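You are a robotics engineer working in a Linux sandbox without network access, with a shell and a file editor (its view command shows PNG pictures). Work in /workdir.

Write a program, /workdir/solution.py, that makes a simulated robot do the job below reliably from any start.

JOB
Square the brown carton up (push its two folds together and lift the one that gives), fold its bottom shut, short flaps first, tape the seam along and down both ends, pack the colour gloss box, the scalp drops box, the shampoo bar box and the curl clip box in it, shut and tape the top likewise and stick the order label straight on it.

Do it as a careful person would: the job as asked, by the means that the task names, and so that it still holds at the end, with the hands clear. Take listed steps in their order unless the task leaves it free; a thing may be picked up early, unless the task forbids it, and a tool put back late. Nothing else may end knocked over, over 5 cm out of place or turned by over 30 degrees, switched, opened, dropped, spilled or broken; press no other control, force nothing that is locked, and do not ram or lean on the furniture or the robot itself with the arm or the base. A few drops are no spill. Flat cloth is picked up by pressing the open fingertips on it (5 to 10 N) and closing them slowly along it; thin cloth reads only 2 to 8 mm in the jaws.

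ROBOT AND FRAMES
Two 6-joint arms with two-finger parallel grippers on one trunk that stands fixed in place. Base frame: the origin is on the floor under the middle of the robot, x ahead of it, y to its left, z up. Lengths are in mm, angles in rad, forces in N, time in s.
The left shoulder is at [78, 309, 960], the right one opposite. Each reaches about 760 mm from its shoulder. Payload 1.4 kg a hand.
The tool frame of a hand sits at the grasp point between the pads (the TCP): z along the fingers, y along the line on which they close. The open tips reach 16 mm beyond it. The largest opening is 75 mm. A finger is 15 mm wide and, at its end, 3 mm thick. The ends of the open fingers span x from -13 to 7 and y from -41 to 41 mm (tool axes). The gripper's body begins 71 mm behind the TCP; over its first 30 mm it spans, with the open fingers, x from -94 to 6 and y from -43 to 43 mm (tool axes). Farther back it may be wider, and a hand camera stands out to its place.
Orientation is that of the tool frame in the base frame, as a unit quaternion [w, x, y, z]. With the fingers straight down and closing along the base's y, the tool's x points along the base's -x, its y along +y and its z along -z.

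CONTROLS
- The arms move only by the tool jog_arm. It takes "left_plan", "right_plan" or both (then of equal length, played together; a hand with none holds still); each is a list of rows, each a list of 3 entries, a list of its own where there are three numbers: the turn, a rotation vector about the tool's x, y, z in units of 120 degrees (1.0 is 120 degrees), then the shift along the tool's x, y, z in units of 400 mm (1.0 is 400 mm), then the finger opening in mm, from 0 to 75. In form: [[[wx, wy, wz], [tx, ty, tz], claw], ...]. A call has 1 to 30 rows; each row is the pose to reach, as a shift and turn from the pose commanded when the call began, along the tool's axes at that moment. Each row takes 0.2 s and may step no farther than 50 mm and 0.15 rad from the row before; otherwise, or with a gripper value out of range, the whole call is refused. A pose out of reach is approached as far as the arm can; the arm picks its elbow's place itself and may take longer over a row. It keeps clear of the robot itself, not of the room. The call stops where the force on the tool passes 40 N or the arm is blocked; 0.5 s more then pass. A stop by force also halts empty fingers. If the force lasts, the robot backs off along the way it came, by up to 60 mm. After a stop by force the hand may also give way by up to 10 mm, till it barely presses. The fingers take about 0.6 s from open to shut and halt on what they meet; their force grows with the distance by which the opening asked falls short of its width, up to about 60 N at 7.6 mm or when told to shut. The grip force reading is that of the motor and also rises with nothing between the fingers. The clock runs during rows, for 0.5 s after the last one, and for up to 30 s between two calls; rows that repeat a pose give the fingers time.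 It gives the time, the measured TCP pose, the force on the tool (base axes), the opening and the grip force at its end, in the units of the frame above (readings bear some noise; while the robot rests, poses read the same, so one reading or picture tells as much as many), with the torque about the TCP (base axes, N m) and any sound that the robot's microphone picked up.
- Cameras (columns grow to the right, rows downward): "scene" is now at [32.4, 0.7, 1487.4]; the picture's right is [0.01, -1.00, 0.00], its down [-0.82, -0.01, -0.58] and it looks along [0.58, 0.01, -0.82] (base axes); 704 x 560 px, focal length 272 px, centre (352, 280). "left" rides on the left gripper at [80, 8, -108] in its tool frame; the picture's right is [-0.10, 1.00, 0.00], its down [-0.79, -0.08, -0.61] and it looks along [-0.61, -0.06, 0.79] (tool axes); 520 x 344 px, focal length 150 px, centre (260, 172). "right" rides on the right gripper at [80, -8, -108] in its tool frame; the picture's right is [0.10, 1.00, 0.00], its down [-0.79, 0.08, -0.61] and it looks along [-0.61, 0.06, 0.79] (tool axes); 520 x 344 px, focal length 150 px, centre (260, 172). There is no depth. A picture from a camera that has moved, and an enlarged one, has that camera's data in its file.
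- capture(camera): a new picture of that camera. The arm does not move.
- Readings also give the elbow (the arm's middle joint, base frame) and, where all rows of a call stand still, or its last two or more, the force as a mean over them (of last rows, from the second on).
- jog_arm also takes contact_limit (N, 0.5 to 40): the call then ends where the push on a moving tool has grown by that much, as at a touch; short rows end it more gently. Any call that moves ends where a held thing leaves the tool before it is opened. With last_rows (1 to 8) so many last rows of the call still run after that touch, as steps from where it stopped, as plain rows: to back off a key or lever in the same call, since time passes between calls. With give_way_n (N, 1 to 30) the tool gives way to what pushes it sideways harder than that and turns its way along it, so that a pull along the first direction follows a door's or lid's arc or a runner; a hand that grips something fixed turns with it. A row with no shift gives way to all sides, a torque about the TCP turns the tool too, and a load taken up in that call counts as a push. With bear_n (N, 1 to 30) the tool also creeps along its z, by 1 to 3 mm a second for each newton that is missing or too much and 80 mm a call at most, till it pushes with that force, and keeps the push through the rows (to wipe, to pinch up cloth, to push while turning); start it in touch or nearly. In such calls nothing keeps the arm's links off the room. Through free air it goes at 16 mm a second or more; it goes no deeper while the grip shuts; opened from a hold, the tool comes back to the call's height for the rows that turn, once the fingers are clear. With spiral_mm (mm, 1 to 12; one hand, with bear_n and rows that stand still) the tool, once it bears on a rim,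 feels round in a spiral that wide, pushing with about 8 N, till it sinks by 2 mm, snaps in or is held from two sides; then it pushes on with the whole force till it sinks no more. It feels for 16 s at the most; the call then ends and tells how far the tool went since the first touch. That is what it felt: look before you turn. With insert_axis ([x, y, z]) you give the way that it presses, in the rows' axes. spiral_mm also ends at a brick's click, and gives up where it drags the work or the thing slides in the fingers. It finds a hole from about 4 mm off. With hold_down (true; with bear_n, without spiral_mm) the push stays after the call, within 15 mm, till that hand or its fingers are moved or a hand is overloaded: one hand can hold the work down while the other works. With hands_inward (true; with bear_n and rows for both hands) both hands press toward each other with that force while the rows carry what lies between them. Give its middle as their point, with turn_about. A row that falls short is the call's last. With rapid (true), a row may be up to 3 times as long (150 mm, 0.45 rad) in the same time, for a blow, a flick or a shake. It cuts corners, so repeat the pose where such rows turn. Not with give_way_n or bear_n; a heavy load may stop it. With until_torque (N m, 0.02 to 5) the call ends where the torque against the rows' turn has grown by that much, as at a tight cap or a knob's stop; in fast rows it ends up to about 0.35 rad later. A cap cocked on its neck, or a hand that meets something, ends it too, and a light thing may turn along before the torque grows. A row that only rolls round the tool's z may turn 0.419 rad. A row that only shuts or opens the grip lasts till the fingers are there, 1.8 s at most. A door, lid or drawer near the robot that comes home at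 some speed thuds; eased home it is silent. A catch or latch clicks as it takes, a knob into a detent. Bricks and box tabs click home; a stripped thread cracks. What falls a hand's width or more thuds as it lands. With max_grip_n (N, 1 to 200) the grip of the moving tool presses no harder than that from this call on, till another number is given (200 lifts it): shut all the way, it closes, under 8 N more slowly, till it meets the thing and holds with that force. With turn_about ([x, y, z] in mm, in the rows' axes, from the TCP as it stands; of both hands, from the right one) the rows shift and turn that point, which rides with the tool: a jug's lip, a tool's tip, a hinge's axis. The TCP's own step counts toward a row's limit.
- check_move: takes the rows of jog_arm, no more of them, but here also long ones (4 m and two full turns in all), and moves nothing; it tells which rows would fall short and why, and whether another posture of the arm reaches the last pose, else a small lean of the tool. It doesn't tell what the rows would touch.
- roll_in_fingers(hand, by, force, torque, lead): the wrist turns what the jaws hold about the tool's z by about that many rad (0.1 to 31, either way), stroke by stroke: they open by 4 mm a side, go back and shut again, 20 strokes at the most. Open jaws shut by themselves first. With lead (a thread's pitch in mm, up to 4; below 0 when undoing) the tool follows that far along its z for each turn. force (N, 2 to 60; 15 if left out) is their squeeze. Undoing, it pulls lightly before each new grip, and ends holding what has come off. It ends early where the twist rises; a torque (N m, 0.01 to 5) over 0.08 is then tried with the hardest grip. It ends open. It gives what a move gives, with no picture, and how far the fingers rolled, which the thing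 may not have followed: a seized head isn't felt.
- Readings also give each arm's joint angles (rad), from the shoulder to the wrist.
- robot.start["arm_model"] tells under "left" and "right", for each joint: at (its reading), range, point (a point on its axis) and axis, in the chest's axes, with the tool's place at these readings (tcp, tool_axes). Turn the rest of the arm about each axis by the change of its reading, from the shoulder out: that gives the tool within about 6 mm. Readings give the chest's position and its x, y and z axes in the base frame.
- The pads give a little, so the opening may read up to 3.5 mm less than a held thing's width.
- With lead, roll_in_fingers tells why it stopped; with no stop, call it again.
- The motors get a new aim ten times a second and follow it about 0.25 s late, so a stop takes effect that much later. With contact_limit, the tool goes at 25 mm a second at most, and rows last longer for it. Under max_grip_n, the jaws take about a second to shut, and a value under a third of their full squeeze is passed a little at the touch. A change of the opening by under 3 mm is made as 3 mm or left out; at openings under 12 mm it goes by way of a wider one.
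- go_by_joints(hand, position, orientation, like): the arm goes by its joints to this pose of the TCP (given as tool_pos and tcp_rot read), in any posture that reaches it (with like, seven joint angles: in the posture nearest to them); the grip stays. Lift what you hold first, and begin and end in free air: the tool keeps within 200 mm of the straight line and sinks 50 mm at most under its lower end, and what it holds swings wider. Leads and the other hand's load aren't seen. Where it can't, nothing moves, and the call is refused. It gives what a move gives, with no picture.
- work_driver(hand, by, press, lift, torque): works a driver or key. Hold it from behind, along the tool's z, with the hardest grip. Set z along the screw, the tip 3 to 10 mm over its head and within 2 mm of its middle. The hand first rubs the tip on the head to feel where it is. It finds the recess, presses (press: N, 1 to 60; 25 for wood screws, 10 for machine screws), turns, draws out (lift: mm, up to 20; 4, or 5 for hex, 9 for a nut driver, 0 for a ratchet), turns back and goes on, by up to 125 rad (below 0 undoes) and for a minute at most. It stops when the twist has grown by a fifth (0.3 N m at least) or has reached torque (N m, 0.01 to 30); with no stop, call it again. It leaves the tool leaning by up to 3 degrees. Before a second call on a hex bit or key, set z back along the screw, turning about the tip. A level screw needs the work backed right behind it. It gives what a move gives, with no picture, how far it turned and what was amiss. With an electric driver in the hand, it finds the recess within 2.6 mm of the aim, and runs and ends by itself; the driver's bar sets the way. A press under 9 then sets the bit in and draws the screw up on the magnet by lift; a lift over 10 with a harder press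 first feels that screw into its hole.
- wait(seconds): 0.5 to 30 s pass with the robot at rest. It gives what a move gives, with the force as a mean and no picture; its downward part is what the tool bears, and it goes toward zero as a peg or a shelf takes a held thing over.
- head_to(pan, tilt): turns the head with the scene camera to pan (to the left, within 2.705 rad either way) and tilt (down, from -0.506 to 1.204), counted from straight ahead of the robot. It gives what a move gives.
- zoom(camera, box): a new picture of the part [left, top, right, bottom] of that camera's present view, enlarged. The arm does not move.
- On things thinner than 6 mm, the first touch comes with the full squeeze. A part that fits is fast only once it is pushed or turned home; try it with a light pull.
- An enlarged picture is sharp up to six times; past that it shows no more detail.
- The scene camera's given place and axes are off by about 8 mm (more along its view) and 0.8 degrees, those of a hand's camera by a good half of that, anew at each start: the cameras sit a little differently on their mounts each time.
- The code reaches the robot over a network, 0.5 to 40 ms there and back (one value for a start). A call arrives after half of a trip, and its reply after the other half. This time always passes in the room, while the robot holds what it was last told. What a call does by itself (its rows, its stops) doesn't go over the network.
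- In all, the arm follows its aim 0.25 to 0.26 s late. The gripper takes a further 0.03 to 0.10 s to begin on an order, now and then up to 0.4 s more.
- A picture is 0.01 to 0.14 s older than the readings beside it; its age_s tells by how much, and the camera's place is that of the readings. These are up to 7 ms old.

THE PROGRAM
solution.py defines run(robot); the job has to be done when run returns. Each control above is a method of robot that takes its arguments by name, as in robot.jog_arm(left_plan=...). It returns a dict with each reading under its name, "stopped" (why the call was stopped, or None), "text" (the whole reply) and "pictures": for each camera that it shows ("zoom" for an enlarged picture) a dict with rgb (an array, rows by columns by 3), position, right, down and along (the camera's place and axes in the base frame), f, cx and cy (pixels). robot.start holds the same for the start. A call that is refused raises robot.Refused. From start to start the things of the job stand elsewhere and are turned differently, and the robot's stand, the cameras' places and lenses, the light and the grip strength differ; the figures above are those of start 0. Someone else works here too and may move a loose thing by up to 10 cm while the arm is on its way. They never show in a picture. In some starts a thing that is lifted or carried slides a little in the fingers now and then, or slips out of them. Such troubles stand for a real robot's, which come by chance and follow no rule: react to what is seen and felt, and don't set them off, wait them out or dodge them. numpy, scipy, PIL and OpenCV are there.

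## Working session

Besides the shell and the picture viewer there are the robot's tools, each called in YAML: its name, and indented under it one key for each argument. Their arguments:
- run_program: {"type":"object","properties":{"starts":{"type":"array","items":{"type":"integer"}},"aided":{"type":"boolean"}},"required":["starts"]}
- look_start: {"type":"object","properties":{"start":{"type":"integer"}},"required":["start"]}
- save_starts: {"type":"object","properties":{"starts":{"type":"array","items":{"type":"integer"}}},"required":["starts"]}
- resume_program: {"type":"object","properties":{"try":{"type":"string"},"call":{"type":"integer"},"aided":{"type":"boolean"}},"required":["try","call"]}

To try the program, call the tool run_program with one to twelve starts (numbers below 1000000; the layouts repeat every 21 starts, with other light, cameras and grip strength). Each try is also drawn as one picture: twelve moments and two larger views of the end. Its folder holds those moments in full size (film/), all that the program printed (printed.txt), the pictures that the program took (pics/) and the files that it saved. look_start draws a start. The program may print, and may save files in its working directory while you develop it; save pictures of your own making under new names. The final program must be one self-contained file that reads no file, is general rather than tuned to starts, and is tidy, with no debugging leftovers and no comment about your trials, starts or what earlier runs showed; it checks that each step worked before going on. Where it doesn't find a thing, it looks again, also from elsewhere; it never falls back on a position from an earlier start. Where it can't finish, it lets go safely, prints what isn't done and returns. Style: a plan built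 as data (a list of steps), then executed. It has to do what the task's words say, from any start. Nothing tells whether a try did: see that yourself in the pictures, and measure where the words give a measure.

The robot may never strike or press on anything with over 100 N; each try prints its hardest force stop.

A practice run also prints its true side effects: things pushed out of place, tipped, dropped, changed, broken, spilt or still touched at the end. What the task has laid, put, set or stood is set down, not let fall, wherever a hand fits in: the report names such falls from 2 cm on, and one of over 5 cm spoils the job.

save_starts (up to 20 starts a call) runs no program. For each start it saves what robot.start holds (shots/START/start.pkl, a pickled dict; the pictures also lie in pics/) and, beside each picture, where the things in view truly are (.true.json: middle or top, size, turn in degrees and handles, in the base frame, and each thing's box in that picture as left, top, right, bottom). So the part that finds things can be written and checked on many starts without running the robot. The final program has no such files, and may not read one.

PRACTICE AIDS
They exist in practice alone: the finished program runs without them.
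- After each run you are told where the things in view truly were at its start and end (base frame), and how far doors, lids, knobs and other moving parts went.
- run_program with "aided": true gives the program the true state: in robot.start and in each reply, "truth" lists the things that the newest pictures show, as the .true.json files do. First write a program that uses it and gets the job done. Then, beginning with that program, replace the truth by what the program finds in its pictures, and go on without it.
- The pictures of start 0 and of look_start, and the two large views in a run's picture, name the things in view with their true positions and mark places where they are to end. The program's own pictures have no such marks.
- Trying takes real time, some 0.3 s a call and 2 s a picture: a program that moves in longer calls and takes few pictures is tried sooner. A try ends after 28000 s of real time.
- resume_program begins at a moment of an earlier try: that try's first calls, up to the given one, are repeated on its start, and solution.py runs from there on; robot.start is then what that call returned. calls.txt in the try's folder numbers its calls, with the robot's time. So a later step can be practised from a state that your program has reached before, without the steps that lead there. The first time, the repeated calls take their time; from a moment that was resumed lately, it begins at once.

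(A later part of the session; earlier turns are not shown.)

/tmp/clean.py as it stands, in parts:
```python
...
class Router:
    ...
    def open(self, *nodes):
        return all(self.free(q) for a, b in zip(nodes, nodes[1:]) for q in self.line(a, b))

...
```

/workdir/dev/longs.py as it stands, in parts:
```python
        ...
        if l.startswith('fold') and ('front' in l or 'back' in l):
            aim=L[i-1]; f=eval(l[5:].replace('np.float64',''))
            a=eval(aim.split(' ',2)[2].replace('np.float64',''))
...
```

View /workdir/v/a.png

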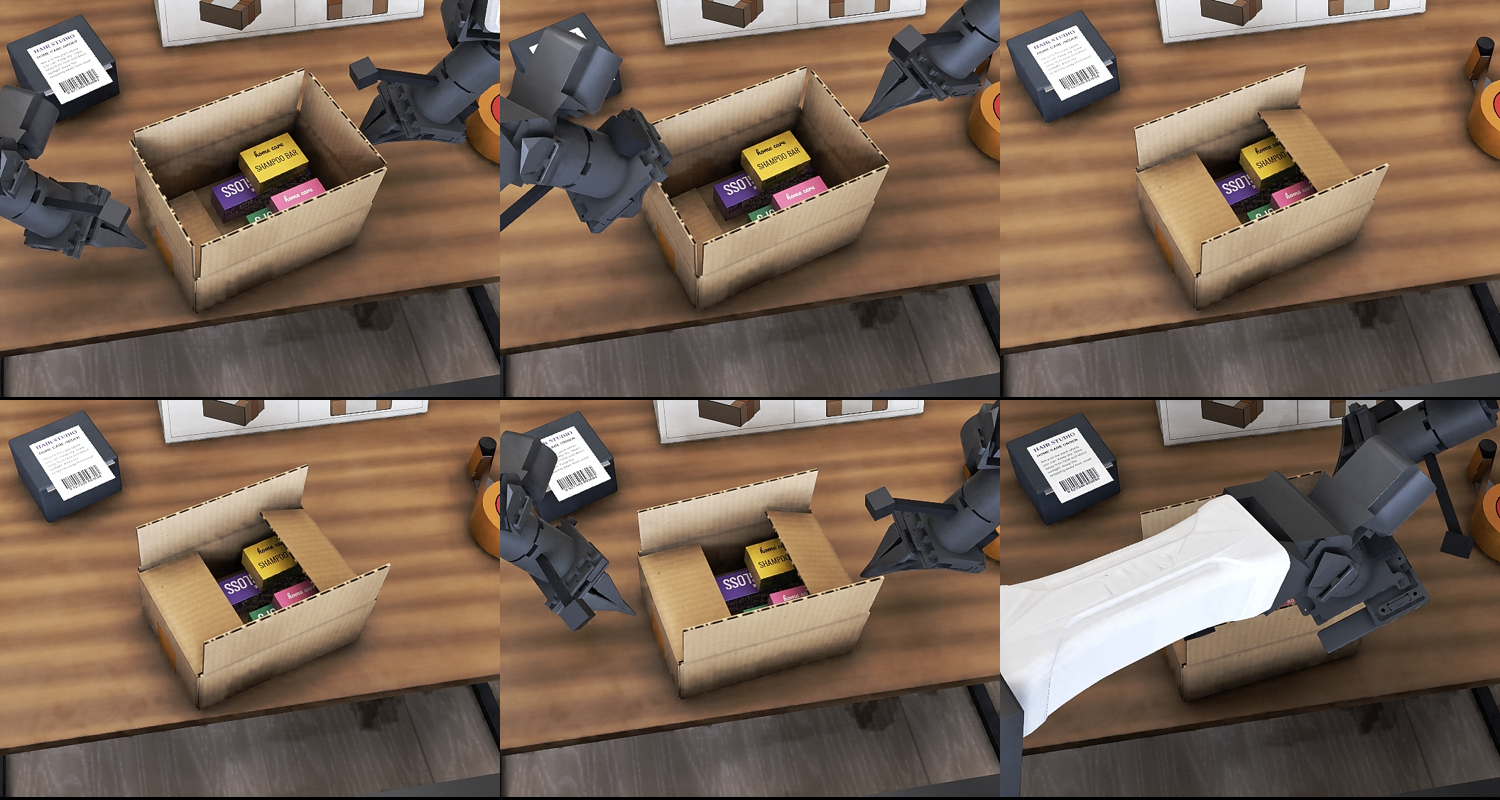

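```bash
cd /workdir; cat > dev/pics.py <<'E'
import glob,sys
from PIL import Image, ImageDraw
# pics.py run first_file_number count [cols] [width]
run,first,n=sys.argv[1],int(sys.argv[2]),int(sys.argv[3]); cols=int(sys.argv[4]) if len(sys.argv)>4 else 3; w=int(sys.argv[5]) if len(sys.argv)>5 else 450
num=lambda f:int(f.split('/')[-1].split('_')[0])
fs=sorted(glob.glob(f'/workdir/runs/{run}/pics/*.png'),key=num)
fs=[f for f in fs if num(f)>=first][:n] if first>=0 else fs[first:][:n]
h=int(w*0.8); W=Image.new('RGB',(w*cols,h*((len(fs)+cols-1)//cols)))
for i,f in enumerate(fs):
    im=Image.open(f).convert('RGB'); im=im.resize((w,int(im.height*w/im.width)),Image.LANCZOS); ImageDraw.Draw(im).text((3,3),f.split('/')[-1],fill=(0,255,255)); W.paste(im,(w*(i%cols),h*(i//cols)))
W.save('/workdir/v/a.png'); print([num(f) for f in fs])
E
python3 dev/pics.py 100_start57 1060 4 2 560
```

```text
[1060, 1064, 1068, 1074]
```

View /workdir/v/a.png

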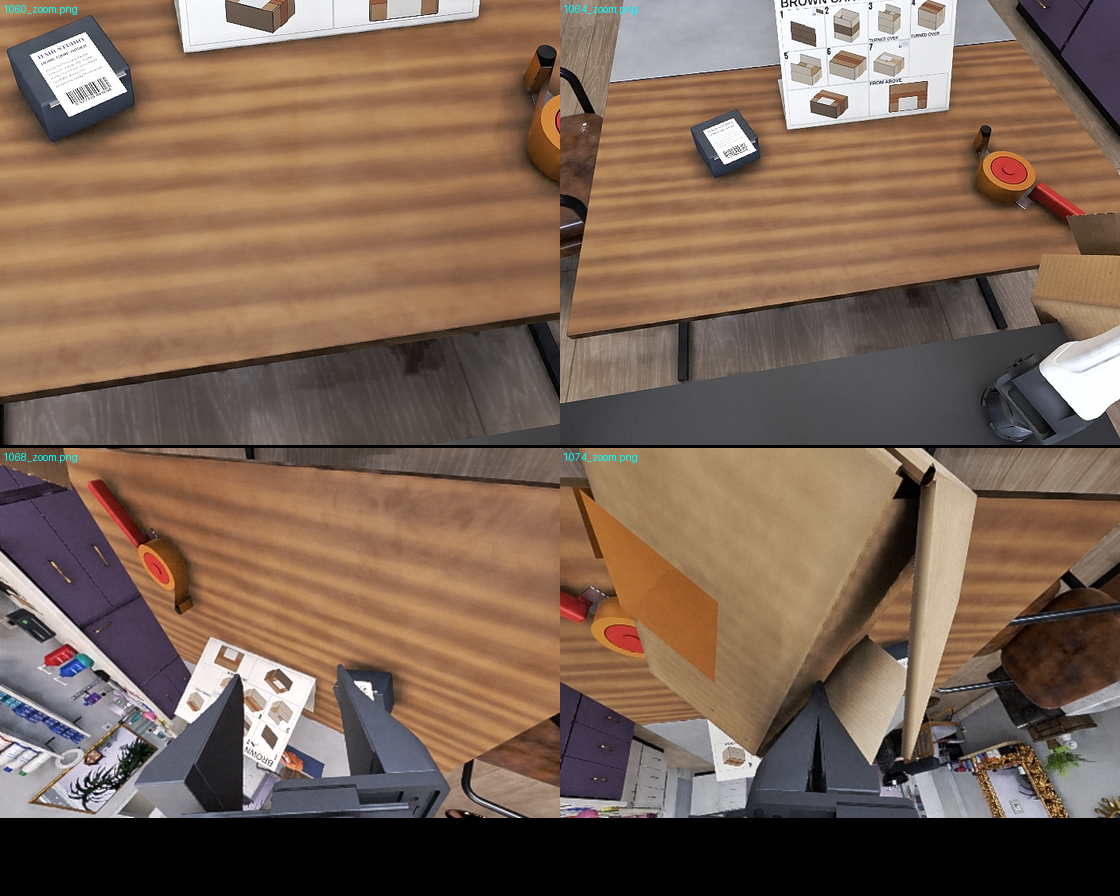

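```bash
cd /workdir; python3 - <<'E'
from PIL import Image
im=Image.open('/workdir/runs/100_start57/pics/1074_zoom.png'); print(im.size)
im.resize((im.width*2,im.height*2),Image.LANCZOS).save('/workdir/v/a.png')
E
cat runs/100_start57/pics/1074_zoom.json | head -40 | tr -d '\n ' ; echo; python3 - <<'E'
import json
L=[json.loads(l) for l in open('/workdir/runs/100_start57/truth.jsonl')]
print(len(L)); 
for l in L:
    n=l.get('n') if isinstance(l,dict) else l[0]
    if n in (1010,): print(json.dumps(l)[:3000])
E
```

```text
(520, 344)
{"position":[142.4,-265.8,1131.0],"right":[-0.0934,0.9799,0.1766],"down":[0.4245,-0.1212,0.8972],"along":[0.9006,0.1588,-0.4047],"f":211.5,"cx":243.8,"cy":242.4,"age_s":0.125}
134
{"n": 1010, "call": "zoom", "args": {"camera": "right", "box": [87, 0, 456, 244]}, "read": {"left_tool_pos": [177.5, 547.7, 997.6], "left_tcp_rot": [-0.018, -0.494, 0.869, -0.029], "left_force": [1.1, -1.6, 2.2], "left_mean force": [0.83, -1.47, 2.02], "left_torque": [0.02, -0.16, 0.09], "left_width": [63.8], "left_grasp_force": [0.0], "left_joint angles": [-1.129, 0.236, 0.0, 1.504, 1.464, 1.545, -0.096], "left_elbow": [95.3, 374.0, 1217.0], "right_tool_pos": [262.7, -244.0, 1074.2], "right_tcp_rot": [0.232, 0.022, 0.966, 0.109], "right_force": [1.9, -3.3, -1.6], "right_mean force": [1.62, -2.77, -1.2], "right_torque": [-0.02, 0.2, 0.14], "right_width": [0.0], "right_grasp_force": [41.6], "right_joint angles": [0.112, -0.457, 0.0, 1.833, 1.269, 1.422, 0.195], "right_elbow": [-36.0, -310.8, 1197.1]}, "truth": [{"name": "brown carton", "centre": [180.0, -201.0, 972.0], "size": [220.0, 96.0, 4.0], "yaw": 64.0, "tilt": 85, "foot_top_z": [859.0, 1084.0]}, {"name": "colour gloss box", "centre": [274.0, -272.0, 979.0], "size": [36.0, 125.0, 36.0], "yaw": -19.0, "tilt":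 49, "foot_top_z": [919.0, 1039.0]}, {"name": "brown carton inside", "top": [243.0, -257.0, 949.0], "size": [208.0, 138.0], "yaw": 64.0}, {"name": "scalp drops box", "centre": [227.0, -247.0, 966.0], "size": [36.0, 100.0, 36.0], "yaw": -20.0, "tilt": 49, "foot_top_z": [916.0, 1017.0]}, {"name": "shampoo bar box", "centre": [309.0, -212.0, 905.0], "size": [50.0, 70.0, 30.0], "yaw": 161.0, "tilt": 46, "foot_top_z": [868.0, 942.0]}, {"name": "curl clip box", "centre": [261.0, -195.0, 899.0], "size": [45.0, 65.0, 25.0], "yaw": 161.0, "tilt": 46, "foot_top_z": [866.0, 932.0]}, {"name": "order label", "centre": [659.0, 53.0, 815.0], "size": [76.0, 114.0, 0.0], "yaw": -68.0, "tilt": 0, "foot_top_z": [814.0, 816.0]}, {"name": "brown carton left top flap", "centre": [237.0, -241.0, 1060.0], "handles": [[246.0, -221.0, 1039.0]], "moves": "turns", "axis": [-0.94, 0.33, -0.05], "pivot": [227.0, -266.0, 1087.0], "now": 88.7, "shut_open": [90.0, 0.0]}, {"name": "brown carton left wall", "centre": [218.0, -296.0, 1056.0], "moves": "turns", "axis": [-0.2, -0.69, -0.69], "pivot": [289.0, -320.0, 1059.0], "now": 87.5, "shut_open": [90.0, 0.0]}, {"name": "brown carton back top flap", "centre": [343.0, -192.0, 1040.0], "handles": [[349.0, -172.0, 1061.0]], "moves": "turns", "axis": [-0.31, -0.63, 0.72], "pivot": [335.0, -218.0, 1013.0], "now": -0.6, "shut_open": [90.0, 0.0]}, {"name": "brown carton left bottom flap", "centre": [219.0, -303.0, 998.0], "handles": [[250.0, -292.0, 978.0]], "moves": "turns", "axis": [0.94, -0.33, 0.05], "pivot": [209.0, -327.0, 1025.0], "now": 89.7, "shut_open": [90.0, 0.0]}, {"name": "brown carton front top flap", "centre": [222.0, -161.0, 1024.0], "handles": [[248.0, -157.0, 1039.0]], "moves": "turns", "axis": [0.31, 0.63, -0.72], "pivot": [190.0, -167.0, 1005.0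], "now": 51.0, "shut_open": [90.0, 0.0]}, {"name": "brown carton back wall", "centre": [325.0, -252.0, 980.0], "move
```

View /workdir/v/a.png

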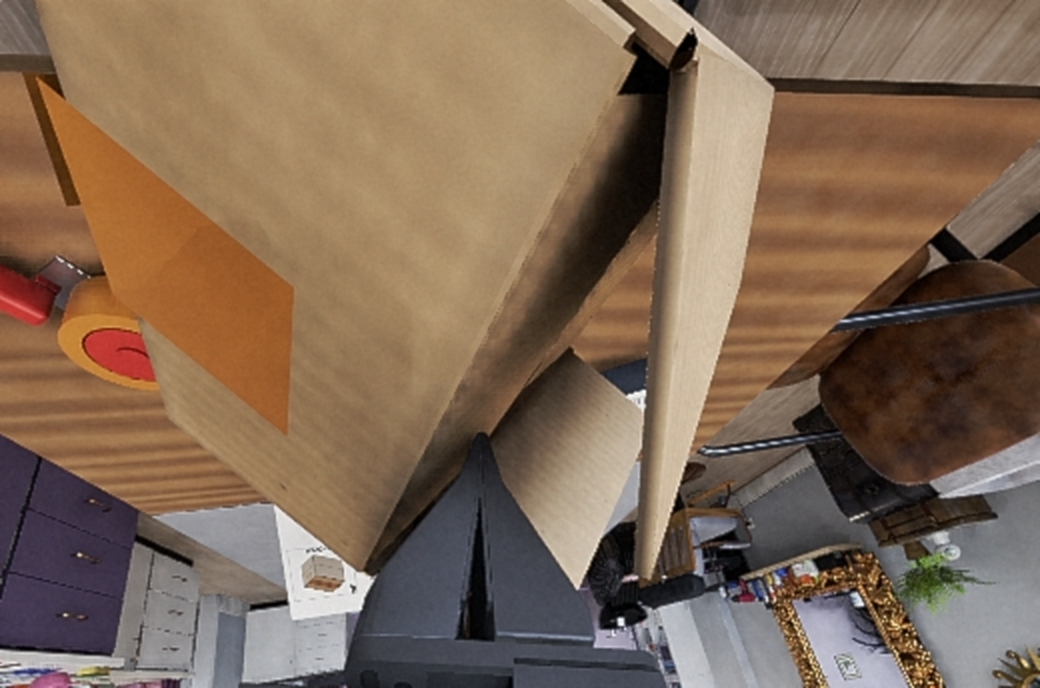

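```bash
cd /workdir; sed -n '440,865p' runs/100_start64/out.txt | grep -v '^aim\|trace\|near #' | sed 's/np.float64//g; s/  */ /g' | cut -c1-200
```

```text
 seen #882 [ 447.9 -231.1 789.8] psi=-78.9 ang=87.9 fb=90 rb=90 rt=89 bb=90 lb=90 lt=61 s=[0.17, 0.53, 0.47, 0.5, 0.46] moved=[ 30.6 -84.3] -5.0
 TRUE #882 [ 444.9 -234.1 790. ] psi=-78.8 ang=87.5 lt=57 up=[-0. 0.] n=5
== tshort done #882 t=1664.0 cpu=17.6
 seen #886 [ 447.9 -231.1 789.8] psi=-78.9 ang=87.9 fb=90 rb=90 rt=89 bb=90 lb=90 lt=61 s=[0.54, 0.53, 0.53, 0.54, 0.54] moved=[0. 0.] 0.0
 TRUE #886 [ 444.9 -234.1 790. ] psi=-78.8 ang=87.5 lt=57 up=[-0. 0.] n=5
 seen #898 [ 423.6 -151.6 789.8] psi=-88.2 ang=87.5 fb=90 rb=90 rt=89 bb=90 lb=90 lt=61 s=[0.5, 0.5] moved=[ 4.7 -1.6] 1.8
 TRUE #898 [ 420.5 -154.5 790. ] psi=-88.3 ang=87.5 lt=57 rt=6 lb=90 rb=90 fb=90 up=[0. 0.] n=11
fold {'left': (('front', 1), (50.0)), 'right': (('left', 1), (30.0))}
 seen #907 [ 423.6 -151.6 789.8] psi=-88.2 ang=87.5 fb=90 rb=90 rt=89 bb=90 lb=90 lt=61 s=[0.53, 0.47] moved=[0. 0.] 0.0
 TRUE #907 [ 420.5 -154.5 790. ] psi=-88.3 ang=87.5 lt=57 lb=90 rt=6 fb=90 bb=90 up=[-0. -0.] n=11
 seen #951 [ 465.4 -154.1 789.8] psi=-98.0 ang=86.9 fb=90 rb=90 rt=89 bb=90 lb=90 lt=86 s=[0.35, 0.52, 0.53, 0.52, 0.52] moved=[41.8 -2.5] -9.8
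 TRUE #951 [ 462.5 -155.7 789.9] psi=-97.3 ang=86.9 up=[ 0.1 -0. ] n=2
 seen #962 [ 434.8 -142.5 789.8] psi=-86.3 ang=87.3 fb=90 rb=90 rt=89 bb=90 lb=90 lt=86 s=[0.55, 0.55] moved=[15.9 7.5] 3.7
 TRUE #962 [ 432. -145.5 790. ] psi=-86.0 ang=87.4 rt=6 lt=86 rb=90 lb=90 bb=90 up=[0. 0.] n=11
fold {'left': (('front', 1), (50.0)), 'right': (('left', 1), (30.0))}
 seen #971 [ 434.8 -142.5 789.8] psi=-86.3 ang=87.3 fb=90 rb=90 rt=89 bb=90 lb=90 lt=86 s=[0.49, 0.32] moved=[0. 0.] 0.0
 TRUE #971 [ 432. -145.5 790. ] psi=-86.0 ang=87.4 lt=86 lb=90 rt=6 bb=90 fb=90 up=[-0. 0.] n=11
 ?? #1005 l e=[-15. 11.4 -24. ] p=[ 393.2 -177.6 876. ] q=[1.07, 0.88, 1.1, 0.55, 1.82, -0.38] dq=[-0.4 -0.7 -1.6 -2.9 1.3 -0.5] cmd=[-0.3 -3.2 -0.4 -1.8 2. 0.1] apart=39 trunk=77
 seen #1014 [ 462.8 -139.7 789.8] psi=-89.7 ang=87.4 fb=90 rb=90 rt=89 bb=90 lb=90 lt=86 s=[0.32, 0.52, 0.51, 0.52, 0.51] moved=[27.9 2.8] -3.4
 TRUE #1014 [ 459.6 -141.3 789.9] psi=-89.1 ang=87.4 up=[0.1 0. ] n=2
 seen #1015 [ 462.8 -139.4 789.8] psi=-89.8 ang=87.4 fb=90 rb=90 rt=89 bb=90 lb=90 lt=86 s=[0.51, 0.51] moved=[0. 0.3] -0.1
 TRUE #1015 [ 459.6 -141.3 789.9] psi=-89.1 ang=87.4 up=[0.1 0. ] n=2
 seen #1027 [ 424. -144.4 789.8] psi=-71.4 ang=87.8 fb=90 rb=90 rt=89 bb=90 lb=90 lt=86 s=[0.49, 0.5] moved=[5. 5.6] 3.6
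 TRUE #1027 [ 421.3 -146.8 790. ] psi=-71.6 ang=87.4 rt=6 lt=63 rb=90 lb=90 up=[-0.1 -0. ] n=10
fold {'left': (('right', 1), 0.0), 'right': (('left', 1), 0.0)}
 seen #1033 [ 444.4 -198.4 789.8] psi=-71.1 ang=87.1 fb=90 rb=90 rt=89 bb=90 lb=90 lt=86 s=[0.3, 0.52] moved=[ 20.5 -54. ] 0.3
 TRUE #1033 [ 441.6 -201. 790. ] psi=-71.1 ang=87.4 rt=8 lt=63 rb=90 fb=90 up=[ 0. -0.] n=11
MISHAP tlong the carton has moved # 1033
 seen #1049 [ 444.9 -199. 789.8] psi=-70.9 ang=87.4 fb=90 rb=90 rt=89 bb=90 lb=90 lt=86 s=[0.53, 0.53, 0.53, 0.53, 0.53] moved=[ 0.5 -0.6] 0.2
 TRUE #1049 [ 441.6 -201.1 790. ] psi=-71.2 ang=87.4 lt=63 up=[ 0. -0.] n=4
 seen #1062 [ 423. -151.7 789.8] psi=-86.3 ang=87.5 fb=90 rb=90 rt=89 bb=90 lb=90 lt=86 s=[0.52, 0.52] moved=[ 4.1 -1.7] 3.7
 TRUE #1062 [ 420.5 -154.2 790. ] psi=-86.3 ang=87.4 lt=63 rt=6 rb=90 lb=90 fb=90 up=[0. 0.] n=11
fold {'left': (('front', 1), (50.0)), 'right': (('left', 1), (30.0))}
 seen #1071 [ 423. -151.7 789.8] psi=-86.3 ang=87.5 fb=90 rb=90 rt=89 bb=90 lb=90 lt=86 s=[0.51, 0.48] moved=[0. 0.] 0.0
 TRUE #1071 [ 420.6 -154.2 790. ] psi=-86.4 ang=87.4 lt=63 lb=90 rt=6 bb=90 fb=90 up=[-0. -0.] n=11
 seen #1111 [ 460.8 -155.9 789.8] psi=-93.8 ang=87.0 fb=90 ft=3 rb=90 rt=89 bb=90 lb=90 lt=86 s=[0.3, 0.54, 0.53, 0.54, 0.54] moved=[37.8 -4.2] -7.5
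 TRUE #1111 [ 457.7 -157.4 789.9] psi=-93.2 ang=87.0 up=[ 0.1 -0. ] n=2
 seen #1122 [ 439.1 -144.9 789.8] psi=-84.4 ang=87.5 fb=90 ft=3 rb=90 rt=89 bb=90 lb=90 lt=86 s=[0.56, 0.56] moved=[20.2 5.1] 5.6
 TRUE #1122 [ 436.1 -147.5 790. ] psi=-84.5 ang=87.4 rt=6 lt=87 rb=90 lb=90 fb=90 bb=90 up=[0. 0.] n=11
fold {'left': (('front', 1), (50.0)), 'right': (('left', 1), (30.0))}
 seen #1133 [ 439. -145.3 789.8] psi=-84.3 ang=87.9 fb=90 ft=3 rb=90 rt=89 bb=90 lb=90 lt=86 s=[0.44, 0.44] moved=[-0.1 -0.4] 0.1
 TRUE #1133 [ 436.1 -147.6 790. ] psi=-84.5 ang=87.4 lt=87 lb=90 rt=6 fb=90 bb=90 up=[-0. 0.] n=11
 seen #1174 [ 441.1 -144.1 789.8] psi=-84.7 ang=87.4 fb=90 ft=3 rb=90 rt=89 bb=90 bt=-2 lb=90 lt=86 s=[0.55, 0.55, 0.55, 0.55, 0.54] moved=[2.1 1.1] -0.4
 TRUE #1174 [ 437.9 -146.5 789.9] psi=-83.9 ang=87.4 up=[0.1 0. ] n=2
 seen #1175 [ 441.1 -144.1 789.8] psi=-84.7 ang=87.4 fb=90 ft=3 rb=90 rt=89 bb=90 bt=-2 lb=90 lt=86 s=[0.55, 0.54] moved=[0. 0.] 0.0
 TRUE #1175 [ 437.9 -146.5 789.9] psi=-83.9 ang=87.4 up=[0.1 0. ] n=2
fold {'left': (('right', 1), 0.0), 'right': (('left', 1), 0.0)}
 seen #1182 [ 441.1 -144.1 789.8] psi=-84.7 ang=87.4 fb=90 ft=3 rb=90 rt=89 bb=90 bt=-2 lb=90 lt=86 s=[0.55, 0.55] moved=[0. 0.] 0.0
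 TRUE #1182 [ 438.3 -147.2 790. ] psi=-84.6 ang=87.4 rt=3 lt=87 rb=90 lb=90 up=[-0. -0.] n=11
 STOP 1197 stopped in row 2 (left hand): the force on the tool passed its limit at 69 N (the readings are from after the stop); the commanded pose is now the measured one
MISHAP tlong a hand has run into something or lost its hold # 1197
 seen #1219 [470. 126.3 789.8] psi=-81.8 ang=87.0 fb=90 ft=3 rb=90 rt=89 bb=90 lb=90 lt=86 s=[0.07, 0.25, 0.23, 0.23, 0.21, 0.18, 0.59, 0.59, 0.59, 0.59] moved=[ 28.8 270.4] 3.0
 TRUE #1219 [467.3 124.3 789.9] psi=-81.5 ang=87.0 rt=-10 up=[ 0.2 -0. ] n=3
 seen #1231 [ 423.1 -143. 789.8] psi=-88.0 ang=87.6 fb=90 ft=3 rb=90 rt=89 bb=90 lb=90 lt=86 s=[0.54, 0.54] moved=[4.2 7. ] 2.0
 TRUE #1231 [ 420.5 -145. 790. ] psi=-87.8 ang=87.4 rt=-10 lt=86 rb=90 lb=90 bb=90 fb=90 up=[0. 0.] n=11
fold {'left': (('front', 1), (50.0)), 'right': (('left', 1), (30.0))}
 ?? #1240 r e=[-3.1 -0.6 -4. ] p=[ 452.7 -241.5 886.5] q=[-0.16, 0.57, 1.67, 1.05, 0.53, -1.8] dq=[ 0.2 -0.3 -0.7 0.1 0. 0.1] cmd=[ 0.6 -1.9 0.6 -0.9 -1.1 -1. ] apart=49 trunk=148
 unseen [0.24, 0.4]
 TRUE #1241 [ 393. -183. 790.] psi=-70.2 ang=87.4 lt=63 lb=90 bb=90 up=[-0. 0.] n=11
 seen #1290 [ 396.9 -185.4 789.8] psi=-70.5 ang=87.3 fb=90 rb=90 rt=89 bb=90 bt=-2 lb=90 lt=86 s=[0.25, 0.5, 0.49, 0.5, 0.51] moved=[-26.2 -42.4] 17.5
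 TRUE #1290 [ 394. -187.9 790. ] psi=-70.2 ang=87.4 lt=64 up=[-0. 0.] n=5
 seen #1303 [ 427.5 -150.6 789.8] psi=-92.6 ang=87.6 fb=90 rb=90 rt=89 bb=90 bt=-2 lb=90 lt=86 s=[0.52, 0.52] moved=[ 8.6 -0.6] -2.6
 TRUE #1303 [ 424.8 -153.4 790. ] psi=-92.7 ang=87.4 rt=3 lt=63 lb=90 rb=90 fb=90 up=[ 0. -0.] n=11
fold {'left': (('front', 1), (50.0)), 'right': (('left', 1), (30.0))}
 seen #1312 [ 427.1 -152.3 789.8] psi=-92.9 ang=88.4 fb=90 rb=90 rt=89 bb=90 bt=-2 lb=90 lt=86 s=[0.46, 0.46] moved=[-0.4 -1.7] -0.3
 TRUE #1312 [ 424.8 -153.5 790. ] psi=-92.7 ang=87.4 lt=63 lb=90 rt=3 fb=90 bb=90 up=[ 0.1 -0. ] n=11
 seen #1353 [ 444.7 -157.6 789.8] psi=-92.9 ang=87.6 fb=90 ft=3 rb=90 rt=89 bb=90 lb=90 lt=86 s=[0.56, 0.55, 0.56, 0.55, 0.56] moved=[17.6 -5.3] 0.1
 TRUE #1353 [ 441.8 -160.2 789.9] psi=-92.6 ang=87.4 up=[0.1 0. ] n=3
 seen #1354 [ 444.8 -157.6 789.8] psi=-92.9 ang=87.6 fb=90 ft=3 rb=90 rt=89 bb=90 lb=90 lt=86 s=[0.55, 0.55] moved=[0. 0.] -0.0
 TRUE #1354 [ 441.8 -160.2 789.9] psi=-92.6 ang=87.4 up=[0.1 0. ] n=3
 seen #1366 [ 419.5 -149.9 789.8] psi=-79.5 ang=87.3 fb=90 ft=3 rb=90 rt=89 bb=90 lb=90 lt=86 s=[0.53, 0.53] moved=[0.6 0.1] -4.5
 TRUE #1366 [ 417. -152.9 790. ] psi=-79.2 ang=87.4 rt=3 lt=87 rb=90 lb=90 up=[0. 0.] n=10
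fold {'left': (('right', 1), 0.0), 'right': (('left', 1), 0.0)}
 seen #1373 [ 433.3 -203.9 789.8] psi=-80.0 ang=87.4 fb=90 ft=3 rb=90 rt=89 bb=90 lb=90 lt=86 s=[0.31, 0.54] moved=[ 13.8 -54. ] -0.5
 TRUE #1373 [ 430.7 -206.4 790. ] psi=-80.0 ang=87.4 rt=6 lt=86 rb=90 fb=90 up=[ 0. -0.] n=11
MISHAP tlong the carton has moved # 1373
 seen #1387 [ 433.3 -203.9 789.8] psi=-80.0 ang=87.4 fb=90 ft=3 rb=90 rt=89 bb=90 lb=90 lt=86 s=[0.55, 0.55, 0.54, 0.55, 0.55] moved=[0. 0.] 0.0
 TRUE #1387 [ 431.1 -206.8 790. ] psi=-80.3 ang=87.4 lt=86 up=[-0. 0.] n=5
 seen #1399 [ 418.8 -152. 789.8] psi=-88.3 ang=87.5 fb=90 ft=3 rb=90 rt=89 bb=90 lb=90 lt=86 s=[0.53, 0.53] moved=[-0.2 -2. ] 1.7
 TRUE #1399 [ 416.2 -155. 790. ] psi=-88.0 ang=87.4 lt=86 rt=3 rb=90 lb=90 fb=90 up=[0. 0.] n=11
fold {'left': (('front', 1), (50.0)), 'right': (('left', 1), (30.0))}
 seen #1408 [ 402.1 -177.8 789.8] psi=-77.9 ang=86.5 fb=90 ft=3 rb=90 rt=89 bb=90 lb=90 lt=86 s=[0.38, 0.49] moved=[-16.6 -25.7] 10.4
 TRUE #1408 [ 399.4 -181.3 790. ] psi=-78.1 ang=87.4 lt=85 rt=3 lb=90 fb=90 up=[0.1 0. ] n=11
MISHAP tlong the carton has moved # 1408
```

```bash
cd /workdir; for k in 59 60 61 62 63 65 66 67 68; do echo "-- $k"; awk '/== tshort done/{p=1} /== tlong done/{p=0} p' runs/100_start$k/out.txt | grep -A0 '^fold\|MISHAP' | sed 's/np.float64//g' | cut -c1-120;  awk '/== tshort done/{p=1} /== tlong done/{p=0} p' runs/100_start$k/out.txt | grep -B1 '^fold' | grep '^aim' | head -1 | sed 's/np.float64//g'; done
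```

```text
-- 59
fold {'left': (('front', 1), (50.0)), 'right': (('left', 1), (30.0))}
--
fold {'left': (('front', 1), 0.0), 'right': (('back', 1), 0.0)}
aim 0.47 [('l', 1.0, [0.55, -0.41, -0.73], [-0.06, 0.85, -0.52]), ('r', (0.47), [-0.06, 0.58, -0.81], [0.02, 0.81, 0.58])]
-- 60
fold {'left': (('front', 1), (50.0)), 'right': (('left', 1), (30.0))}
--
fold {'left': (('front', 1), 0.0), 'right': (('back', 1), 0.0)}
aim 0.3 [('l', 1.0, [0.5, -0.4, -0.76], [-0.12, 0.84, -0.52]), ('r', (0.3), [-0.06, 0.58, -0.81], [0.02, 0.81, 0.58])]
-- 61
fold {'left': (('front', 1), (50.0)), 'right': (('left', 1), (30.0))}
--
fold {'left': (('front', 1), 0.0), 'right': (('back', 1), 0.0)}
aim 0.33 [('l', 0.36, [0.38, -0.44, -0.81], [-0.14, 0.84, -0.52]), ('r', (0.33), [0.13, 0.73, -0.67], [-0.99, 0.06, -0.13])]
-- 62
fold {'left': (('front', 1), (50.0)), 'right': (('left', 1), (30.0))}
--
fold {'left': (('front', 1), 0.0), 'right': (('back', 1), 0.0)}
aim 0.39 [('l', 0.69, [0.29, -0.48, -0.83], [-0.11, 0.85, -0.52]), ('r', (0.39), [0.13, 0.73, -0.67], [-0.99, 0.06, -0.13])]
-- 63
fold {'left': (('front', 1), (50.0)), 'right': (('left', 1), (30.0))}
--
fold {'left': (('front', 1), 0.0), 'right': (('back', 1), 0.0)}
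aim 0.39 [('l', 1.0, [0.36, -0.46, -0.81], [-0.11, 0.85, -0.52]), ('r', (0.39), [0.13, 0.73, -0.67], [-0.99, 0.06, -0.13])]
-- 65
fold {'left': (('front', 1), (50.0)), 'right': (('left', 1), (30.0))}
--
fold {'left': (('front', 1), 0.0), 'right': (('back', 1), 0.0)}
aim 0.35 [('l', 0.43, [0.28, -0.48, -0.83], [-0.11, 0.85, -0.52]), ('r', (0.35), [0.13, 0.73, -0.67], [-0.99, 0.06, -0.13])]
-- 66
fold {'left': (('front', 1), (50.0)), 'right': (('left', 1), (30.0))}
--
fold {'left': (('front', 1), (50.0)), 'right': (('left', 1), (30.0))}
--
MISHAP tlong no way to fold the flaps # 1117
--
fold {'left': (('front', 1), (50.0)), 'right': (('left', 1), (30.0))}
--
fold {'left': (('front', 1), (50.0)), 'right': (('left', 1), (30.0))}
--
MISHAP tlong no way to fold the flaps # 1225
--
fold {'left': (('front', 1), (50.0)), 'right': (('left', 1), (30.0))}
--
fold {'left': (('front', 1), 0.0), 'right': (('back', 1), 0.0)}
aim 0.45 [('l', 0.9, [0.27, -0.49, -0.83], [-0.07, 0.85, -0.52]), ('r', (0.45), [0.06, 0.86, -0.5], [-0.47, -0.42, -0.78])]
-- 67
fold {'left': (('front', 1), (50.0)), 'right': (('left', 1), (30.0))}
--
fold {'left': (('front', 1), 0.0), 'right': (('back', 1), 0.0)}
aim 0.45 [('l', 0.92, [0.43, -0.43, -0.79], [-0.11, 0.85, -0.52]), ('r', (0.45), [0.06, 0.86, -0.5], [-0.47, -0.42, -0.78])]
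-- 68
fold {'left': (('front', 1), (50.0)), 'right': (('left', 1), (30.0))}
--
fold {'left': (('front', 1), (50.0)), 'right': (('left', 1), (30.0))}
--
fold {'left': (('front', 1), 0.0), 'right': (('back', 1), 0.0)}
aim 0.45 [('l', 0.52, [0.28, -0.48, -0.83], [-0.1, 0.85, -0.52]), ('r', (0.45), [0.06, 0.86, -0.5], [-0.47, -0.42, -0.78])]
```

```bash
cd /workdir; awk '/== curl done/{p=1} /seen #962/{p=0} p' runs/100_start64/out.txt | sed 's/np.float64//g; s/  */ /g' | cut -c1-170 | grep -v '^aim -\|^aim 0.[0-2]'; head -12 runs/100_start64/out.txt | cut -c1-250
```

```text
== curl done #826 t=1573.8 cpu=2.8
 seen #830 [ 385.1 -102.6 789.8] psi=-75.4 ang=87.7 fb=90 rb=90 bb=90 lb=90 s=[0.51, 0.52] moved=[-1.5 -1.8] -0.4
 TRUE #830 [ 381.5 -104.8 790. ] psi=-75.3 ang=87.7 up=[ 0. -0.] n=3
aim 1.0 [('l', 1.0, [-0.06, -0.58, -0.81], [-0.48, -0.69, 0.54]), ('r', 1.0, [0.0, 0.41, -0.91], [0.0, 0.91, 0.41])]
aim 1.0 [('l', 1.0, [-0.06, -0.58, -0.81], [-0.48, -0.69, 0.54]), ('r', 1.0, [0.0, 0.41, -0.91], [0.0, 0.91, 0.41])]
 near #836 t=1597.3 l tip=[352.5 15.6 808.6] e=[ 2.9 -1. -0.3] re=[-0.2 -0.6 0.1] w=0.0
 near #836 t=1597.3 r tip=[ 422.3 -221.8 810.7] e=[-0.7 -0.3 0.6] re=[ 0. 0.2 -0.1] w=0.0
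 seen #841 [ 416.9 -146.6 789.8] psi=-73.8 ang=87.6 fb=90 rb=90 bb=90 lb=90 s=[0.51, 0.51] moved=[-2. 3.4] 1.2
 TRUE #841 [ 414. -149.5 790. ] psi=-73.9 ang=87.5 rb=90 lb=90 bb=90 up=[-0. -0.] n=10
aim 0.73 [('l', (0.95), [0.11, -0.32, -0.94], [-0.3, 0.89, -0.34]), ('r', (0.73), [0.03, 0.23, -0.97], [-0.35, 0.91, 0.2])]
aim 0.73 [('l', (0.95), [0.11, -0.32, -0.94], [-0.3, 0.89, -0.34]), ('r', (0.73), [0.03, 0.23, -0.97], [-0.35, 0.91, 0.2])]
fold {'left': (('right', 1), 0.0), 'right': (('left', 1), 0.0)}
 seen #847 [ 417.2 -146.7 789.8] psi=-73.9 ang=87.6 fb=90 rb=90 bb=90 lb=90 s=[0.5, 0.5] moved=[ 0.3 -0.1] -0.1
 TRUE #847 [ 414. -149.5 790. ] psi=-73.9 ang=87.5 rb=90 lb=90 up=[-0. -0.] n=11
 near #850 t=1619.1 l tip=[380.5 -24.6 880.9] e=[-0.4 -0.5 0.4] re=[0. 0.2 0.1] w=0.0
 near #850 t=1619.1 r tip=[ 452.5 -265.6 883. ] e=[-0. 0. -0.9] re=[-0.1 0.1 -0.1] w=0.0
 trace 1 f=1.0 lag=4 l a=9 e=[-1. 1. -2.] r a=9 e=[ 2. -2. 1.]
 trace 2 f=1.1 lag=6 l a=18 e=[-3. 4. -5.] r a=18 e=[ 2. -2. 2.]
 trace 2 f=1.4 lag=-0 l a=18 e=[-3. 4. -6.] r a=18 e=[-1. 3. 1.]
 trace 3 f=1.4 lag=2 l a=27 e=[ -3. 8. -11.] r a=27 e=[ 0. 0. -0.]
 trace 4 f=1.5 lag=1 l a=36 e=[ -2. 13. -15.] r a=36 e=[-0. -0. -2.]
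 trace 5 f=1.5 lag=-0 l a=45 e=[ -6. 20. -21.] r a=45 e=[ 1. -2. -3.]
 trace 6 f=1.5 lag=-4 l a=54 e=[ -9. 21. -19.] r a=54 e=[-0. -3. -4.]
 trace 7 f=1.3 lag=-8 l a=63 e=[ -9. 23. -19.] r a=63 e=[ 1. -4. -4.]
 trace 8 f=1.0 lag=-13 l a=72 e=[ -9. 15. -16.] r a=72 e=[-2. -1. -3.]
 trace 9 f=0.5 lag=-7 l a=81 e=[-9. 17. -8.] r a=81 e=[-1. -3. -2.]
 trace 10 f=0.5 lag=-5 l a=90 e=[-5. 13. -4.] r a=90 e=[ 0. -3. -1.]
 trace 11 f=0.5 lag=2 l a=99 e=[-5. 12. 4.] r a=99 e=[-0. -3. 1.]
 trace 12 f=0.6 lag=10 l a=108 e=[ 4. -0. 10.] r a=102 e=[ 3. -15. -17.]
 trace 12 f=1.0 lag=10 l a=108 e=[ 5. -1. 10.] r a=102 e=[ 2. -14. -16.]
 trace 12 f=1.4 lag=12 l a=108 e=[ 4. -2. 11.] r a=102 e=[ 2. -14. -16.]
 trace 12 f=1.9 lag=-26 l a=108 e=[-10. 17. -21.] r a=102 e=[ 2. -14. -16.]
 trace 13 f=0.8 lag=-30 l a=117 e=[-12. 24. -20.] r a=102 e=[ 3. -15. -17.]
 trace 14 f=0.5 lag=-18 l a=126 e=[ -5. 15. -10.] r a=102 e=[ 2. -15. -17.]
 trace 15 f=0.5 lag=-13 l a=135 e=[-4. 14. -4.] r a=102 e=[ 3. -15. -16.]
 trace 16 f=0.5 lag=-18 l a=144 e=[-7. 14. -9.] r a=102 e=[ 3. -15. -16.]
 trace 17 f=0.5 lag=-20 l a=148 e=[ -8. 14. -12.] r a=102 e=[ 3. -15. -16.]
 trace 18 f=0.5 lag=-17 l a=148 e=[ -6. 12. -10.] r a=102 e=[ 3. -15. -16.]
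 seen #882 [ 447.9 -231.1 789.8] psi=-78.9 ang=87.9 fb=90 rb=90 rt=89 bb=90 lb=90 lt=61 s=[0.17, 0.53, 0.47, 0.5, 0.46] moved=[ 30.6 -84.3] -5.0
 TRUE #882 [ 444.9 -234.1 790. ] psi=-78.8 ang=87.5 lt=57 up=[-0. 0.] n=5
== tshort done #882 t=1664.0 cpu=17.6
 seen #886 [ 447.9 -231.1 789.8] psi=-78.9 ang=87.9 fb=90 rb=90 rt=89 bb=90 lb=90 lt=61 s=[0.54, 0.53, 0.53, 0.54, 0.54] moved=[0. 0.] 0.0
 TRUE #886 [ 444.9 -234.1 790. ] psi=-78.8 ang=87.5 lt=57 up=[-0. 0.] n=5
aim 1.0 [('l', 1.0, [-0.06, -0.58, -0.81], [-0.85, -0.39, 0.35]), ('r', 1.0, [0.2, 0.35, -0.91], [-0.04, 0.94, 0.35])]
aim 1.0 [('l', 1.0, [-0.06, -0.58, -0.81], [-0.85, -0.39, 0.35]), ('r', 1.0, [0.2, 0.35, -0.91], [-0.04, 0.94, 0.35])]
 near #893 t=1700.8 l tip=[ 420.2 -108.6 806.4] e=[-1.4 1.7 -2.7] re=[0.3 0.2 0.1] w=0.0
 near #893 t=1700.8 r tip=[ 480.7 -352.8 812.7] e=[ 2. -0.6 1.7] re=[-0.1 -0.4 0. ] w=0.0
 seen #898 [ 423.6 -151.6 789.8] psi=-88.2 ang=87.5 fb=90 rb=90 rt=89 bb=90 lb=90 lt=61 s=[0.5, 0.5] moved=[ 4.7 -1.6] 1.8
 TRUE #898 [ 420.5 -154.5 790. ] psi=-88.3 ang=87.5 lt=57 rt=6 lb=90 rb=90 fb=90 up=[0. 0.] n=11
aim 0.43 [('l', 1.0, [0.53, -0.43, -0.73], [-0.03, 0.85, -0.52]), ('r', (0.43), [-0.06, 0.58, -0.81], [0.02, 0.81, 0.58])]
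aim 0.43 [('l', 1.0, [0.46, -0.45, -0.76], [-0.03, 0.85, -0.52]), ('r', (0.43), [-0.06, 0.58, -0.81], [0.02, 0.81, 0.58])]
aim 0.37 [('l', (0.37), [0.37, -0.64, -0.67], [-0.33, 0.58, -0.74]), ('r', (0.5), [-0.06, 0.58, -0.81], [-0.48, 0.69, 0.54])]
aim 0.44 [('l', 1.0, [0.55, -0.55, -0.63], [-0.02, 0.74, -0.67]), ('r', (0.44), [0.2, 0.35, -0.91], [-0.46, -0.79, -0.41])]
aim 0.37 [('l', (0.37), [0.37, -0.64, -0.67], [-0.33, 0.58, -0.74]), ('r', (0.39), [0.16, 0.13, -0.98], [-0.99, 0.01, -0.16])]
aim 0.43 [('l', 1.0, [0.53, -0.43, -0.73], [-0.03, 0.85, -0.52]), ('r', (0.43), [-0.06, 0.58, -0.81], [0.02, 0.81, 0.58])]
fold {'left': (('front', 1), (50.0)), 'right': (('left', 1), (30.0))}
 seen #907 [ 423.6 -151.6 789.8] psi=-88.2 ang=87.5 fb=90 rb=90 rt=89 bb=90 lb=90 lt=61 s=[0.53, 0.47] moved=[0. 0.] 0.0
 TRUE #907 [ 420.5 -154.5 790. ] psi=-88.3 ang=87.5 lt=57 lb=90 rt=6 fb=90 bb=90 up=[-0. -0.] n=11
 near #910 t=1755.8 l tip=[ 361.7 -197.4 903.5] e=[1.5 0.6 0.4] re=[ 0. -0.2 0.2] w=49.1
 near #910 t=1755.8 r tip=[ 454.8 -225.5 867. ] e=[ 0.3 1.2 -1.5] re=[ 0. 0.2 -0.2] w=0.0
 trace 1 f=1.0 lag=0 l a=-1 e=[-1. -1. 1.] r a=66 e=[-1. -2. 2.]
 trace 2 f=1.0 lag=0 l a=-1 e=[ 2. -2. 3.] r a=76 e=[-2. 1. -3.]
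 trace 3 f=1.0 lag=0 l a=-1 e=[-3. 2. -6.] r a=87 e=[-1. 1. -4.]
 trace 4 f=1.0 lag=0 l a=-1 e=[ 0. 2. -3.] r a=97 e=[-1. -3. -8.]
 trace 5 f=1.0 lag=0 l a=-1 e=[-0. -4. 4.] r a=108 e=[-1. 1. 3.]
 trace 6 f=1.0 lag=0 l a=-1 e=[-0. -1. 5.] r a=108 e=[-0. 0. 3.]
 trace 7 f=1.0 lag=2 l a=8 e=[-2. 0. 1.] r a=108 e=[-1. 0. 2.]
 trace 8 f=1.1 lag=8 l a=17 e=[-10. 0. 0.] r a=108 e=[-1. -0. 2.]
 trace 8 f=1.4 lag=7 l a=17 e=[-9. 1. -1.] r a=108 e=[-1. -0. 2.]
 trace 8 f=1.7 lag=5 l a=17 e=[-10. 1. -5.] r a=108 e=[-1. 1. 2.]
 trace 9 f=1.9 lag=13 l a=26 e=[-17. 1. -1.] r a=108 e=[-2. 0. 2.]
 trace 9 f=2.4 lag=12 l a=26 e=[-17. 2. -4.] r a=108 e=[-1. 1. 2.]
 trace 9 f=2.9 lag=11 l a=26 e=[-17. 1. -5.] r a=108 e=[-1. 1. 2.]
 trace 9 f=3.4 lag=11 l a=26 e=[-17. 1. -5.] r a=108 e=[-1. 1. 2.]
 trace 9 f=3.5 lag=11 l a=26 e=[-17. 1. -5.] r a=108 e=[-1. 1. 1.]
 trace 9 f=3.5 lag=11 l a=26 e=[-17. 1. -5.] r a=108 e=[-1. 1. 1.]
 trace 9 f=3.5 lag=11 l a=26 e=[-17. 1. -5.] r a=108 e=[-1. 1. 1.]
 trace 9 f=3.5 lag=11 l a=26 e=[-17. 1. -5.] r a=108 e=[-1. 1. 1.]
 trace 9 f=3.5 lag=11 l a=26 e=[-17. 1. -5.] r a=108 e=[-1. 1. 1.]
 trace 9 f=3.5 lag=11 l a=26 e=[-17. 1. -5.] r a=108 e=[-1. 1. 1.]
 trace 10 f=3.5 lag=19 l a=35 e=[-23. 1. 0.] r a=108 e=[-1. 1. 1.]
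 trace 10 f=3.5 lag=17 l a=35 e=[-23. 1. -2.] r a=108 e=[-1. 1. 1.]
 trace 10 f=3.5 lag=17 l a=35 e=[-23. 1. -3.] r a=108 e=[-1. 1. 1.]
 trace 10 f=3.5 lag=17 l a=35 e=[-23. 1. -3.] r a=108 e=[-1. 1. 2.]
 trace 10 f=3.5 lag=17 l a=35 e=[-23. 1. -3.] r a=108 e=[-1. 1. 2.]
 trace 10 f=3.5 lag=17 l a=35 e=[-23. 1. -4.] r a=108 e=[-1. 1. 2.]
 trace 10 f=3.5 lag=17 l a=35 e=[-23. 1. -4.] r a=108 e=[-1. 1. 2.]
 trace 10 f=3.5 lag=16 l a=35 e=[-23. 1. -4.] r a=108 e=[-1. 1. 2.]
 trace 10 f=3.5 lag=16 l a=35 e=[-23. 1. -4.] r a=108 e=[-1. 1. 2.]
 trace 10 f=3.5 lag=16 l a=35 e=[-23. 1. -4.] r a=108 e=[-1. 1. 2.]
 seen #951 [ 465.4 -154.1 789.8] psi=-98.0 ang=86.9 fb=90 rb=90 rt=89 bb=90 lb=90 lt=86 s=[0.35, 0.52, 0.53, 0.52, 0.52] moved=[41.8 -2.5] -9.8
 TRUE #951 [ 462.5 -155.7 789.9] psi=-97.3 ang=86.9 up=[ 0.1 -0. ] n=2
aim 1.0 [('l', 1.0, [-0.06, -0.58, -0.81], [-0.85, -0.39, 0.35]), ('r', 1.0, [0.2, 0.35, -0.91], [-0.04, 0.94, 0.35])]
aim 1.0 [('l', 1.0, [-0.06, -0.58, -0.81], [-0.85, -0.39, 0.35]), ('r', 1.0, [0.2, 0.35, -0.91], [-0.04, 0.94, 0.35])]
 near #957 t=1835.0 l tip=[480. -31.3 813.5] e=[ 2.3 -0.7 4.5] re=[-0.2 -0.3 0.1] w=0.0
 near #957 t=1835.0 r tip=[ 453.9 -277.3 809.9] e=[-0.6 0.4 -0.3] re=[0. 0.1 0.1] w=0.0
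 ?? near #957 l e=[ 2.3 -0.7 4.5] p=[480.9 -21.8 826.4] q=[0.41, 1.03, 1.1, 0.79, 0.98, 1.01] dq=[ 0.1 0.2 0.6 -0.3 0.1 -0.1] cmd=[ 0.2 -2.2 -0.9 1.1 1. -0.9] apart=223 t
cwd /workdir/runs/100_start64 ['arm_model', 'chest axes', 'chest position', 'head pan, tilt', 'left_elbow', 'left_force', 'left_grasp_force', 'left_joint angles', 'left_tcp_rot', 'left_tool_pos', 'left_torque', 'left_width', 'pictures', 'right_elbow'
met [ 969  419  213  706 1372 1772 1214 1748  338  681 1031 1077  387 1045 1333 1152 1065 1520 1872 1373 1915  657 1201]
rises [-4.4 -4.6 -2.5 -5.6  2.1]
   confirm [ 600.8 -114.3    0.3] 0.76
   confirm [ 826.2 -137.    -0.8] 1.07
   confirm [635.7 174.4   6. ] 1.24
   confirm [ 490.5 -402.3   17.6] 0.84
   confirm [538.5 218.  -12. ] 1.05
   confirm [351.9 223.4 -93.9] 1.05
   confirm [426.7 142.5  -3.2] 0.88
   confirm [339.7 333.1  72. ] 0.92
   confirm [ 400.5 -144.9  113.5] 0.71
```

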